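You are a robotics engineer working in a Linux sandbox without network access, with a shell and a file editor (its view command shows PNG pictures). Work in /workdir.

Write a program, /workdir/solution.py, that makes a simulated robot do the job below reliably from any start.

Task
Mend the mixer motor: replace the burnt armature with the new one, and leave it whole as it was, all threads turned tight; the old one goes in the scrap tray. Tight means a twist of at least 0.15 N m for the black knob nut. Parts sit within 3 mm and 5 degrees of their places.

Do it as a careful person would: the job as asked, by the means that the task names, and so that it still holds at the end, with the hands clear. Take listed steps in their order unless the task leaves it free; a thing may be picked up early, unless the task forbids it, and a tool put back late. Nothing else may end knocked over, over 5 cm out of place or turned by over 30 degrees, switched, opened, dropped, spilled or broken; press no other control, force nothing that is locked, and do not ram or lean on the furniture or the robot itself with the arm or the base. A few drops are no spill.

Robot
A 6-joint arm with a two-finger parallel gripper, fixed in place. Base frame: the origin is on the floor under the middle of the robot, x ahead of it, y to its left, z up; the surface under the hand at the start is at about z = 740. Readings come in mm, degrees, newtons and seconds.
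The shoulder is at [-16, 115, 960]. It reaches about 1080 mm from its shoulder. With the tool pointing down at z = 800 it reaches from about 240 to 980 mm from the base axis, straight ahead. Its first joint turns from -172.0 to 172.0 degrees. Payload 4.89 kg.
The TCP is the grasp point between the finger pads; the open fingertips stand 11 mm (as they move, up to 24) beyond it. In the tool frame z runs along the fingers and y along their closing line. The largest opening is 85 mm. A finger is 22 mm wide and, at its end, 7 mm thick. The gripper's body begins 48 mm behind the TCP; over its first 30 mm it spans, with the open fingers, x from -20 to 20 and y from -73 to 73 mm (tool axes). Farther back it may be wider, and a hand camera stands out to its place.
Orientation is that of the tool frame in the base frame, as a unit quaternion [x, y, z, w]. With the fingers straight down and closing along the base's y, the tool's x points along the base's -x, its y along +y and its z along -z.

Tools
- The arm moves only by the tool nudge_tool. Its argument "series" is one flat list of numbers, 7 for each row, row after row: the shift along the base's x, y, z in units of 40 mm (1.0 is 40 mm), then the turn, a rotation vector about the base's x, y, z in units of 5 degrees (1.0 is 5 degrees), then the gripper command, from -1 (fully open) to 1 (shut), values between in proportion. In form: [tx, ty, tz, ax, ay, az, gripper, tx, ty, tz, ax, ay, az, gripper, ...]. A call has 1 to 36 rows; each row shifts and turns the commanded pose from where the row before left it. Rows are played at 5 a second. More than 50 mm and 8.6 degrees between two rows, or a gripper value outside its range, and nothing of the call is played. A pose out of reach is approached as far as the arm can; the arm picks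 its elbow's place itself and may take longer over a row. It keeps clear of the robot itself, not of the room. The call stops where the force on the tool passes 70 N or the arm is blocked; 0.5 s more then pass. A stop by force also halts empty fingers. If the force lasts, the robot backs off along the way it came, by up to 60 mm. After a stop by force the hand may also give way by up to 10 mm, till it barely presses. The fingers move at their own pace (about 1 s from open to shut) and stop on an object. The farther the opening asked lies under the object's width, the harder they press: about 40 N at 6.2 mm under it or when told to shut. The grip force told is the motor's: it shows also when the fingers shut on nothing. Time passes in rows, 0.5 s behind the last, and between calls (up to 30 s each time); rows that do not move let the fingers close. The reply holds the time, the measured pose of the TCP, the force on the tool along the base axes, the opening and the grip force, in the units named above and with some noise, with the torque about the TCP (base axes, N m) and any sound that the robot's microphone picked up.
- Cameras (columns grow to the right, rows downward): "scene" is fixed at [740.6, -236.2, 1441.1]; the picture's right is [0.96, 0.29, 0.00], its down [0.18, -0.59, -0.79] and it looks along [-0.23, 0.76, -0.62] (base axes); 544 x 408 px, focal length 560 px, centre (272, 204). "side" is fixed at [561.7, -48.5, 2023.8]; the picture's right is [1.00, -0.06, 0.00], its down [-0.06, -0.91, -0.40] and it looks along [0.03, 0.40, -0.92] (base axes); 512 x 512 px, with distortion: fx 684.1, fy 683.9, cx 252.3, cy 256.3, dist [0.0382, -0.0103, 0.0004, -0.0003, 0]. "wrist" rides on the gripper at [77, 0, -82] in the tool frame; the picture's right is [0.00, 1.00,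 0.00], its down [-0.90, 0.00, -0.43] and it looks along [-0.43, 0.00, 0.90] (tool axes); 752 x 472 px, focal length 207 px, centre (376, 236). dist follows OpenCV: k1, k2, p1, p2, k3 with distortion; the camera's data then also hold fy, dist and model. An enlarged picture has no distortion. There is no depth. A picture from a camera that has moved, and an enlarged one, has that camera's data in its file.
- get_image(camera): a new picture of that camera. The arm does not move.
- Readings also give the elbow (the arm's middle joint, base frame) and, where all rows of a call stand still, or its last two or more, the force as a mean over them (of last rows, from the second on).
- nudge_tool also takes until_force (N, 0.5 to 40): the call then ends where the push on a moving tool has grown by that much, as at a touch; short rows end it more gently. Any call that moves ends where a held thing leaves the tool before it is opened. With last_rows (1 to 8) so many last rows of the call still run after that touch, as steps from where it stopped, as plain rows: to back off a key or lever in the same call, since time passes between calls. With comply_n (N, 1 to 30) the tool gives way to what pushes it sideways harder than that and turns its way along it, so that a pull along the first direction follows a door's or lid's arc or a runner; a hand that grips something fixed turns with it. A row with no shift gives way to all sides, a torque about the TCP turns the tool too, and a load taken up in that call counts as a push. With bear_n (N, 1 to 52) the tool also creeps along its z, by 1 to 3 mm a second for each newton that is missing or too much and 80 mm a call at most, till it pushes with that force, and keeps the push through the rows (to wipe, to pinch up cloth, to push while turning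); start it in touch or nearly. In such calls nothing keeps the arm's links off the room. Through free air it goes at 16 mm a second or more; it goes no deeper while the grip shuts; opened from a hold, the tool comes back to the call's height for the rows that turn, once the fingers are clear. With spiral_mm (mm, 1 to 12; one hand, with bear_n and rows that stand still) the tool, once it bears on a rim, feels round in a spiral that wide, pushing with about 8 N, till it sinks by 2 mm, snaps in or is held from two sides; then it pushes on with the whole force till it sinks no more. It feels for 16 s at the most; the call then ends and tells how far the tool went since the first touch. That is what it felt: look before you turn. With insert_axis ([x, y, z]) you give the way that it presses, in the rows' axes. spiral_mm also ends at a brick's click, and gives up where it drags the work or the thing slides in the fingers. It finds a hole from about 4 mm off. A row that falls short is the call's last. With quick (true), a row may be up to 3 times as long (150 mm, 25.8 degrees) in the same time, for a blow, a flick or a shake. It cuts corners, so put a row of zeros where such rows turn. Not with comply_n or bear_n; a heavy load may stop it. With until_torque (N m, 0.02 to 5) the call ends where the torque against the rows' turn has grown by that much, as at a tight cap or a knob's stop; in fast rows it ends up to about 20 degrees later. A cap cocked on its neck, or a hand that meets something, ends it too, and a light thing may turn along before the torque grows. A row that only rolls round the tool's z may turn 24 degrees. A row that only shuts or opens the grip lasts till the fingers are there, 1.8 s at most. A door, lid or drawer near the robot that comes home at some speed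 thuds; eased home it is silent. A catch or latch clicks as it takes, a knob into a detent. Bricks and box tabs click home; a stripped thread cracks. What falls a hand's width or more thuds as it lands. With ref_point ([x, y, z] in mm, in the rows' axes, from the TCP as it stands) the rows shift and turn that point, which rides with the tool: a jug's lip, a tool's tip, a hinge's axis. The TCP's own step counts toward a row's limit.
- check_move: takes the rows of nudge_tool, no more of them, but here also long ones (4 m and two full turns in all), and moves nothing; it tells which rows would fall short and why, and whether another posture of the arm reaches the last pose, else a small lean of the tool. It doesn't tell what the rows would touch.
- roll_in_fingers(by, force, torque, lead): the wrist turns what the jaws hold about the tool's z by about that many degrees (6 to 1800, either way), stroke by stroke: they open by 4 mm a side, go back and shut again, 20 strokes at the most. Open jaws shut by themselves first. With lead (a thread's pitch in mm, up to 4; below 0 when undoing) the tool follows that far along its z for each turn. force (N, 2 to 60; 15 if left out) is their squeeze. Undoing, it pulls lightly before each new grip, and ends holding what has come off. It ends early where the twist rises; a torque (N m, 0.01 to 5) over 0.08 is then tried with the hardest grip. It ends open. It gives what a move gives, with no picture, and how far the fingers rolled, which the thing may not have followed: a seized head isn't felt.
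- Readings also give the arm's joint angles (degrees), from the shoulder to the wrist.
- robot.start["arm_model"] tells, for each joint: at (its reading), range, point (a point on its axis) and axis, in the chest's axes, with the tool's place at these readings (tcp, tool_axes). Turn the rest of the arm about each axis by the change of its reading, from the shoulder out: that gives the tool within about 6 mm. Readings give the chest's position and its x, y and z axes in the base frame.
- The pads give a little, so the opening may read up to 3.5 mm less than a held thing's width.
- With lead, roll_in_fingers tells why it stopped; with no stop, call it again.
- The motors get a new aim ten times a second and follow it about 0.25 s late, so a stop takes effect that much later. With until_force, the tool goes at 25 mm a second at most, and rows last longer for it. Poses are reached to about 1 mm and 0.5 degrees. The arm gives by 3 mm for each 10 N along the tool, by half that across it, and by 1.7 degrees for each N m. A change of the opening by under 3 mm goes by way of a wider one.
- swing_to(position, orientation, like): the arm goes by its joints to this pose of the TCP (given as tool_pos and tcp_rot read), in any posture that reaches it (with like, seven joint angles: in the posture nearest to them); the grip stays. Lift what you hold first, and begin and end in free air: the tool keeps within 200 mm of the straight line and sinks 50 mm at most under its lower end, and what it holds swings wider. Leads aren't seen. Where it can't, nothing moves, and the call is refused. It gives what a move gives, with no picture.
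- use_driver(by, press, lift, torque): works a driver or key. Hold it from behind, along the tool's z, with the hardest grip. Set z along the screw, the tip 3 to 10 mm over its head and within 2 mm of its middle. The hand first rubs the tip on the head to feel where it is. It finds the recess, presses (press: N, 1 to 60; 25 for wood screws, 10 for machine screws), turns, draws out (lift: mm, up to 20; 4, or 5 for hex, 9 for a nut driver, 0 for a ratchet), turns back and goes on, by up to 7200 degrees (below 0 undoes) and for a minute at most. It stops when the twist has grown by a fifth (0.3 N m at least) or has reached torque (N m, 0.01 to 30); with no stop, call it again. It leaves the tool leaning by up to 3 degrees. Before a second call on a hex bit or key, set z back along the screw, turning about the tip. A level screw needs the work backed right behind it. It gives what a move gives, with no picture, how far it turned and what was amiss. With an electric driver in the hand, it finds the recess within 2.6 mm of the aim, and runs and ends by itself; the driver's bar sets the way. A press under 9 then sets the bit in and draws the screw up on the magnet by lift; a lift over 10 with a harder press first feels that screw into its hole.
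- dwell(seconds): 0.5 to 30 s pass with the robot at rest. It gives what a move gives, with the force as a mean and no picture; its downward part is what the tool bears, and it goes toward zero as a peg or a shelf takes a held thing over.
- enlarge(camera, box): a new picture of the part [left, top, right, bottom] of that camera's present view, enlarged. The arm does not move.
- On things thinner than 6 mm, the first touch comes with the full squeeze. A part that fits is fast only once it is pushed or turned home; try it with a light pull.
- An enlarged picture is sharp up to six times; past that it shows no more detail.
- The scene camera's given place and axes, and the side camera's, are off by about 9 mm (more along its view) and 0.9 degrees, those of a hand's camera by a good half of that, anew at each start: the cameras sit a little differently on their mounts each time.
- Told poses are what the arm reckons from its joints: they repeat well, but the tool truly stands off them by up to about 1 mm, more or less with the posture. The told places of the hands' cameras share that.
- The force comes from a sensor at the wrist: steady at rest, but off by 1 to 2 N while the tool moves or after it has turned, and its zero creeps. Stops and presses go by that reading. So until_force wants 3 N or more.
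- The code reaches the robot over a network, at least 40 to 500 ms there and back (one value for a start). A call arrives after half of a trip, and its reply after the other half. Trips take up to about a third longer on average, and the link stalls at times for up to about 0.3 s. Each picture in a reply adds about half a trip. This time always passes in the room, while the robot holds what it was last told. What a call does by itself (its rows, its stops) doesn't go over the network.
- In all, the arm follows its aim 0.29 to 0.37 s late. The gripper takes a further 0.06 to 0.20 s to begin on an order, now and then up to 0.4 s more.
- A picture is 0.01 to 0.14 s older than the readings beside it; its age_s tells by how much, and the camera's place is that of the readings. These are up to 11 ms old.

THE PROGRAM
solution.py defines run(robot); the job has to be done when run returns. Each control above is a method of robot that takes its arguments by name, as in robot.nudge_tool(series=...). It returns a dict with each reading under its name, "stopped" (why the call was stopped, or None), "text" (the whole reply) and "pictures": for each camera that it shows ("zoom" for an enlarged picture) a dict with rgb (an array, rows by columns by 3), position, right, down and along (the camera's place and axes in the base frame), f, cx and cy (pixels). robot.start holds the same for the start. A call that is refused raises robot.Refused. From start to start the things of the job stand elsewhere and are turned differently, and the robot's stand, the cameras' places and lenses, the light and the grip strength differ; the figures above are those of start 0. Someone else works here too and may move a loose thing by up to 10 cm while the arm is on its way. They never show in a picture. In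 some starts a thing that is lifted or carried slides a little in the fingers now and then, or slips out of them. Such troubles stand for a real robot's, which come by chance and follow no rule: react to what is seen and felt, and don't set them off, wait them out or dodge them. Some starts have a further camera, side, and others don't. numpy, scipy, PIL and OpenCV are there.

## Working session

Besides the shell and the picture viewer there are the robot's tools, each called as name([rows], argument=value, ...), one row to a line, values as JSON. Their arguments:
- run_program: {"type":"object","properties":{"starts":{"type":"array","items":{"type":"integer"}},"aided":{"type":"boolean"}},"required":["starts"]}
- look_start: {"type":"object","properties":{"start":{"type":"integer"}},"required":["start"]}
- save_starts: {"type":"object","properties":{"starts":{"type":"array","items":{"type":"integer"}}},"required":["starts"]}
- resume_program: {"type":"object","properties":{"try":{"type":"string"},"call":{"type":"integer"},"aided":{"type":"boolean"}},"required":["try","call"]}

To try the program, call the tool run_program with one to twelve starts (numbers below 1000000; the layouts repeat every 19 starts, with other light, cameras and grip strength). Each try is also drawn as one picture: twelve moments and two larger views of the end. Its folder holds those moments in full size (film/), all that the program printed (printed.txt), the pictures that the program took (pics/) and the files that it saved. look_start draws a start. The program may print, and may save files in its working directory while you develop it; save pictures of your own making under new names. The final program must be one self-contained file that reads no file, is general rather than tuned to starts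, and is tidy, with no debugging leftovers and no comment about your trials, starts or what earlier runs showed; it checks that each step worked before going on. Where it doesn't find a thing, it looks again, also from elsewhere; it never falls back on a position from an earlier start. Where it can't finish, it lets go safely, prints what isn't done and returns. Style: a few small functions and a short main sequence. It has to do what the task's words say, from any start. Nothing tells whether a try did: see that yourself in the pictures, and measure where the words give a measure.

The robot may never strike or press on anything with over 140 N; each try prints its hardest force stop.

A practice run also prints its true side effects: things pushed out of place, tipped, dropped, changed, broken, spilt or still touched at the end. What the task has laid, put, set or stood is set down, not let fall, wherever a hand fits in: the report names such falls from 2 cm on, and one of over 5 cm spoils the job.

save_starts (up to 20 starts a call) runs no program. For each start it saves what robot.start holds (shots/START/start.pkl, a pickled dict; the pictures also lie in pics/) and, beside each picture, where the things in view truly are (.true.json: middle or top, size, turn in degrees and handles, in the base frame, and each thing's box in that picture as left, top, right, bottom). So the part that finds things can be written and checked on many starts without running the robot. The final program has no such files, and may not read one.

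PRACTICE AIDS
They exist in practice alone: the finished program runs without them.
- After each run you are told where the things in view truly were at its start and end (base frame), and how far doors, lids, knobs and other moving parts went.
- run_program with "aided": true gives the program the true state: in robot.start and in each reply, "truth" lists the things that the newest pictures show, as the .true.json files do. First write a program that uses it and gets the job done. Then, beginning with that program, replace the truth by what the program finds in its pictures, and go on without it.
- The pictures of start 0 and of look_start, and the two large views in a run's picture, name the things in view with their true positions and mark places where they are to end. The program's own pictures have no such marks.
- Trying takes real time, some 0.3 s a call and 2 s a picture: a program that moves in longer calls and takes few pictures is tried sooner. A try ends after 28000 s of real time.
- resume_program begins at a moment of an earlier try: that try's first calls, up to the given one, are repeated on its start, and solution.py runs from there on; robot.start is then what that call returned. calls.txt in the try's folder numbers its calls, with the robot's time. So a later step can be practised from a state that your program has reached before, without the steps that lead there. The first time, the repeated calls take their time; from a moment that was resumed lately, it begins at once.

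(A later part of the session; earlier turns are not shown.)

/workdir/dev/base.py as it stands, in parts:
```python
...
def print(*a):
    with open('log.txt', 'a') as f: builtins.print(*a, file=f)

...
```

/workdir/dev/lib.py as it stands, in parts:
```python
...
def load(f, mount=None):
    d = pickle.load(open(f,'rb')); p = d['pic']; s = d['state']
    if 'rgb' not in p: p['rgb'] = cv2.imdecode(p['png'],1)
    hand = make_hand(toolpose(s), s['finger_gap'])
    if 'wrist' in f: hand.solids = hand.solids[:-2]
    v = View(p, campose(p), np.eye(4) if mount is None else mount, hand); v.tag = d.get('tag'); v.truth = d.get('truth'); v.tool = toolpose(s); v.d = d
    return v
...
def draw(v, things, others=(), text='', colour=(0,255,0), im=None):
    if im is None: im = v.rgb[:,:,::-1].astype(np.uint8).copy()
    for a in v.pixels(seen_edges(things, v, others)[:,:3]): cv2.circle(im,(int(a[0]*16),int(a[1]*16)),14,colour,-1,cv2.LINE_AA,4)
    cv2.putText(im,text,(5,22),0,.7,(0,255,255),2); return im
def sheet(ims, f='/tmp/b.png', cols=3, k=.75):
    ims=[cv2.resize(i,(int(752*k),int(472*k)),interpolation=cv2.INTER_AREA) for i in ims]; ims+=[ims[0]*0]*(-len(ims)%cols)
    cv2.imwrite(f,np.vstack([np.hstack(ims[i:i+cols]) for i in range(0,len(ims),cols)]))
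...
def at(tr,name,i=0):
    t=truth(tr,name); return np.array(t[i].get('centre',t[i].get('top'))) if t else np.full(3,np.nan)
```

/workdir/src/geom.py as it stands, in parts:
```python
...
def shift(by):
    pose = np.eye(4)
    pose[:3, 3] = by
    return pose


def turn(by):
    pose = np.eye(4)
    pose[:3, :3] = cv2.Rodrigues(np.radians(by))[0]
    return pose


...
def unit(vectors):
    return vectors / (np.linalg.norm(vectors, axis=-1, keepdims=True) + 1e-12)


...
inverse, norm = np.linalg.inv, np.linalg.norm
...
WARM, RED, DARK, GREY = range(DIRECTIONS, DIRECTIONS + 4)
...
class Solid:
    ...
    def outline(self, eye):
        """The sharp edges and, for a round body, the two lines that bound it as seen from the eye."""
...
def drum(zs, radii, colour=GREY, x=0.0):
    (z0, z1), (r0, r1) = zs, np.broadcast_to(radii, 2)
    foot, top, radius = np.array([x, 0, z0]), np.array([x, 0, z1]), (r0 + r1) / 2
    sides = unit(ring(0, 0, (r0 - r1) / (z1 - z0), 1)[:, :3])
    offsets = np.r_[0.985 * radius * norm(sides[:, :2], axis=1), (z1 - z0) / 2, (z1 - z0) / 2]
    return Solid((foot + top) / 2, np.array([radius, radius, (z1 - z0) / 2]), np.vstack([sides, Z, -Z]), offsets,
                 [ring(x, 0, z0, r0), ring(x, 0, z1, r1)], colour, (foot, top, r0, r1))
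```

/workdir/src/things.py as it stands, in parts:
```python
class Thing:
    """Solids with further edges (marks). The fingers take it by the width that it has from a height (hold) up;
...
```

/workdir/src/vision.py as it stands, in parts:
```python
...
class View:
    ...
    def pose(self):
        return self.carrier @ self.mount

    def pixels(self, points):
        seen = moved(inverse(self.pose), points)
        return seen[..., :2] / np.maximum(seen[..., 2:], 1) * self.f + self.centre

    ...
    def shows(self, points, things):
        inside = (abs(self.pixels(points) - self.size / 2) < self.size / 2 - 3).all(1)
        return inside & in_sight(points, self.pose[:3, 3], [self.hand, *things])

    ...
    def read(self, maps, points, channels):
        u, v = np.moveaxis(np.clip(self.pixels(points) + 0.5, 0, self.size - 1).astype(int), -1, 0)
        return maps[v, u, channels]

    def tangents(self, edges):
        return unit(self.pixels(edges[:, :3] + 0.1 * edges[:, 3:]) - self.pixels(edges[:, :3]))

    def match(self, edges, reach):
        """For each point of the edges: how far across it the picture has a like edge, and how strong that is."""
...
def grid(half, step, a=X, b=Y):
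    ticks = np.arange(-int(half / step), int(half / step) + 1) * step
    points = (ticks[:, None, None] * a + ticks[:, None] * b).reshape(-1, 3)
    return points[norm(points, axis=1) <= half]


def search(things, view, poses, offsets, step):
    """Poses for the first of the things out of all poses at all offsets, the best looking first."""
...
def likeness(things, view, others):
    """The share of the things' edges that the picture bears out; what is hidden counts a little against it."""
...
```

View /tmp/b.png

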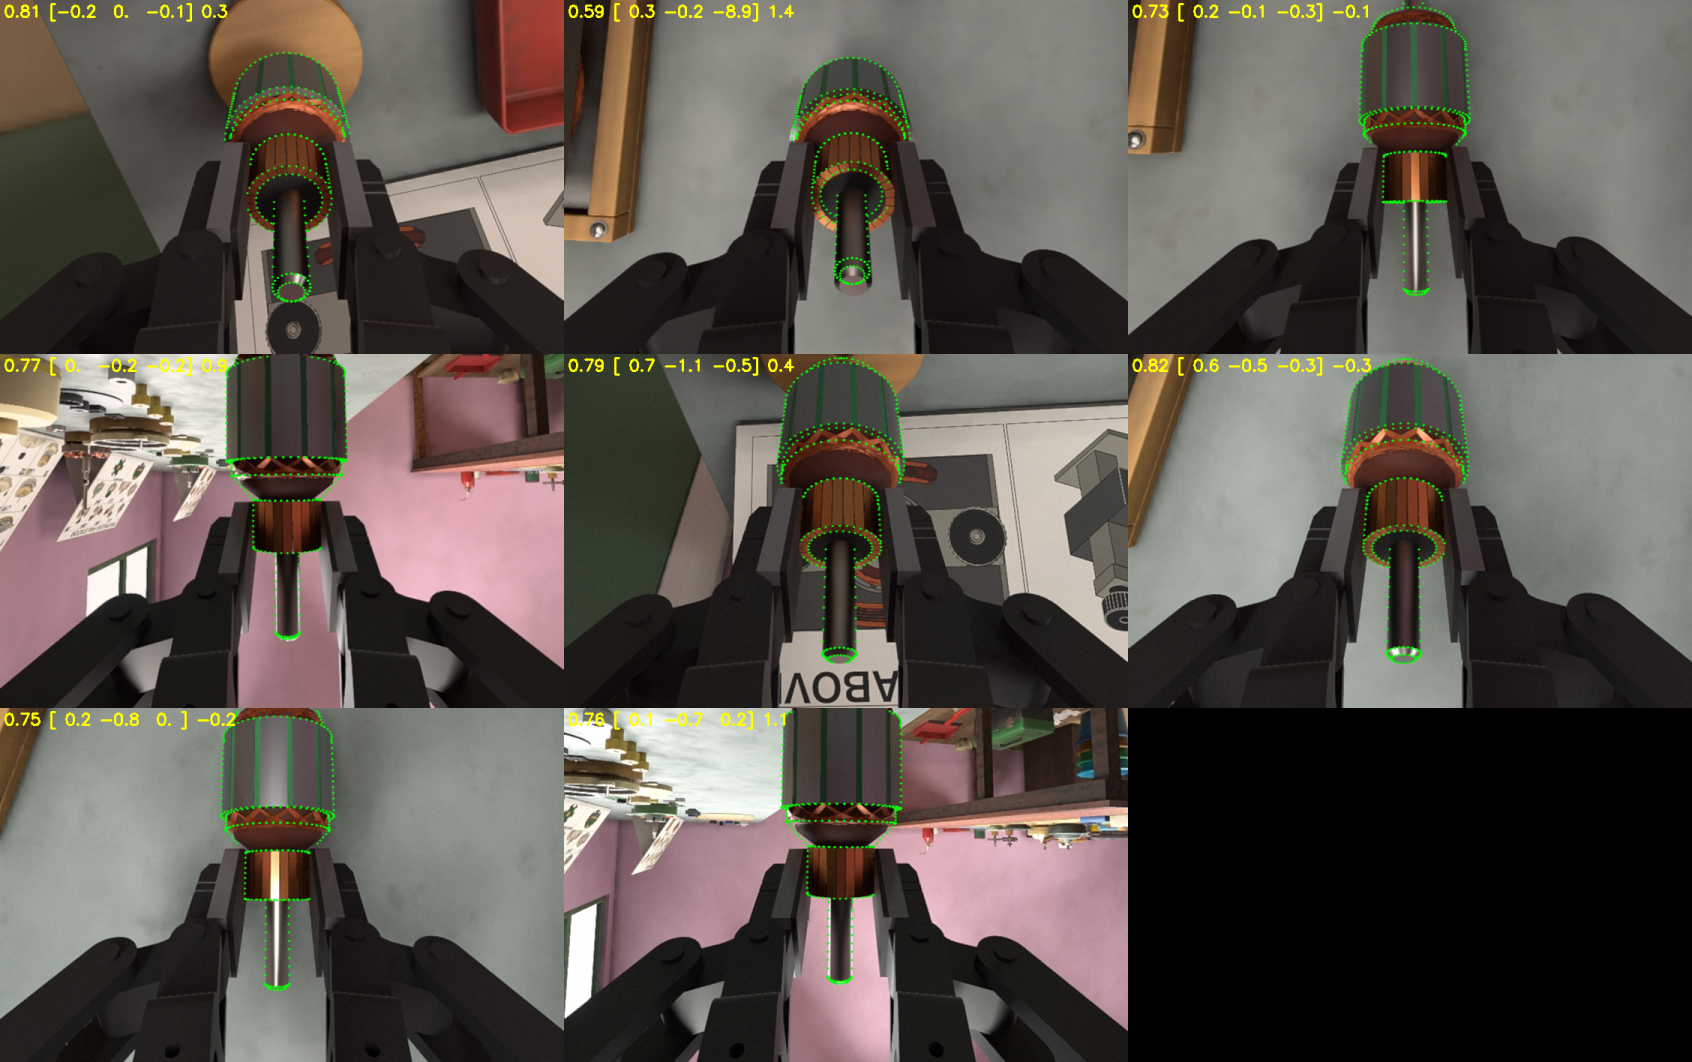

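```bash
cd /workdir && cat > dev/t4.py <<'EOF'
exec(open('/workdir/dev/lib.py').read())
cal=pickle.load(open('/tmp/cal.pkl','rb')); ims=[]
D=dict(ch=112.8,chr=2.8,sr=4,w0=17,w0r=16,w0b=21,w1r=18.7,c0=26,c1=56,cr=20.5,w1=61,w2=69,w2r=11.3,cm0=69,cm1=85,cm=11.4,cmi=8.86)
def mk(d):
    g=type('g',(),d)
    return Thing('a',[drum((0,g.ch),g.sr),drum((g.ch,114),(g.sr,g.chr)),drum((g.w0,g.w0b),(g.w0r,g.w1r),RED),drum((g.w0b,g.w1),g.w1r,RED),drum((g.c0,g.c1),g.cr),drum((g.w1,g.w2),(g.w1r,g.w2r),RED),drum((g.cm0,g.cm1),g.cm,RED)],[ring(0,0,g.cm1,g.cmi)])
data=[]
for s in (2,4,8,9,12,13,17):
    for f in sorted(glob.glob(f'/workdir/runs/008_start{s}/z*wrist.pkl'))[5:]:
        v=load(f,cal[s][0]); a=mk(D); T=v.tool
        if v.tag=='held':
            poses=[T@shift(16*Z)@turn(Y*(180+al))@shift(-77*Z) for al in range(-30,100,4)]
            r=search([a],v,poses,grid(8,1,T[:3,0],T[:3,2]),1)
        elif v.tag=='lying':
            r=search([a],v,[shift(at(v.truth,'new armature'))@turn(Z*y)@turn(Y*90)@shift(-57*Z) for y in range(0,360,4)],grid(2,1),2)
        else: continue
        a.pose=r[0][1]; fit([a],[v],[],(3,3,3,3,3,3),reach=10)
        if norm(a.middle-at(v.truth,'new armature'))<2.5 and len(data)<200: del v.rgb; data.append([v,a.pose,f])
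print(len(data)); data=data[::2]
def cost(d):
    a=mk(d); c=0
    for (v,p,f),(idx,uv,n,w,eye) in zip(data,M):
        a.pose=p; e=a.outline(eye)
        yield ((v.pixels(e[idx,:3])-uv)*n).sum(1)
def ring(x,y,z,radius):
    a = np.linspace(0, 2*np.pi, 40, endpoint=False); return np.c_[x + radius*np.cos(a), y + radius*np.sin(a), z+0*a, -np.sin(a), np.cos(a), 0*a]
def line(a,b):
    p = np.linspace(a,b,12)[1:-1]; return np.c_[p, np.tile(unit(b-a),(len(p),1))]
for it in range(14):
    M=[];R=[];W=[];L=[]; reach=10 if it<7 else 5
    for e in data:
        v=e[0]; a=mk(D); a.pose=e[1]
        want=at(v.truth,'new armature'); ray=unit(a.middle-v.pose[:3,3]); a.pose=shift(ray*((want-a.middle)@ray)*.5)@a.pose
        fit([a],[v],[],(3,3,.02,3,3,3),axes=v.pose,reach=5); e[1]=a.pose; L.append(likeness([a],v,[]))
        eye=v.pose[:3,3]; ed=a.outline(eye); idx=np.flatnonzero(v.shows(ed[:,:3],[a])); ed=ed[idx]; o,w=v.match(ed,reach)
        M.append((idx,v.pixels(ed[:,:3]),v.tangents(ed)[:,::-1]*[1,-1],w,eye)); R.append(o); W.append(w/(1+(3*o/reach)**2))
    R=np.concatenate(R);W=np.concatenate(W); J=np.array([np.concatenate(list(cost({**D,k:D[k]+1e-5})))/1e-5 for k in D]); J[abs(J)>50]=0
    st=np.linalg.solve((J*W)@J.T+20*np.eye(len(D)),(J*W)@R)
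    D={k:round(float(D[k]+1.3*x),2) for k,x in zip(D,st)}
    if it%4==1: print(np.mean(L).round(3),D)
for v,p,f in (data[0],data[2],data[3],data[10]):
    v=load(f,v.mount); a=mk(D); a.pose=p; ims.append(draw(v,[a]))
sheet(ims,cols=2,k=1.1)
EOF
python dev/t4.py
```

```text
62
0.784 {'ch': 112.81, 'chr': 2.76, 'sr': 3.97, 'w0': 17.38, 'w0r': 15.08, 'w0b': 20.79, 'w1r': 18.27, 'c0': 25.33, 'c1': 55.9, 'cr': 20.38, 'w1': 60.71, 'w2': 68.75, 'w2r': 11.08, 'cm0': 69.01, 'cm1': 84.9, 'cm': 11.39, 'cmi': 8.81}
0.807 {'ch': 112.8, 'chr': 2.76, 'sr': 3.97, 'w0': 17.45, 'w0r': 14.94, 'w0b': 20.64, 'w1r': 17.85, 'c0': 25.47, 'c1': 55.96, 'cr': 20.38, 'w1': 60.35, 'w2': 68.79, 'w2r': 11.06, 'cm0': 69.0, 'cm1': 84.91, 'cm': 11.38, 'cmi': 8.81}
0.805 {'ch': 112.78, 'chr': 2.78, 'sr': 3.98, 'w0': 17.54, 'w0r': 15.13, 'w0b': 20.63, 'w1r': 17.75, 'c0': 25.55, 'c1': 56.03, 'cr': 20.44, 'w1': 60.25, 'w2': 68.96, 'w2r': 11.27, 'cm0': 69.08, 'cm1': 84.93, 'cm': 11.4, 'cmi': 8.81}
0.805 {'ch': 112.78, 'chr': 2.78, 'sr': 3.98, 'w0': 17.55, 'w0r': 15.13, 'w0b': 20.6, 'w1r': 17.71, 'c0': 25.56, 'c1': 56.03, 'cr': 20.45, 'w1': 60.25, 'w2': 68.99, 'w2r': 11.29, 'cm0': 69.08, 'cm1': 84.93, 'cm': 11.4, 'cmi': 8.81}
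```

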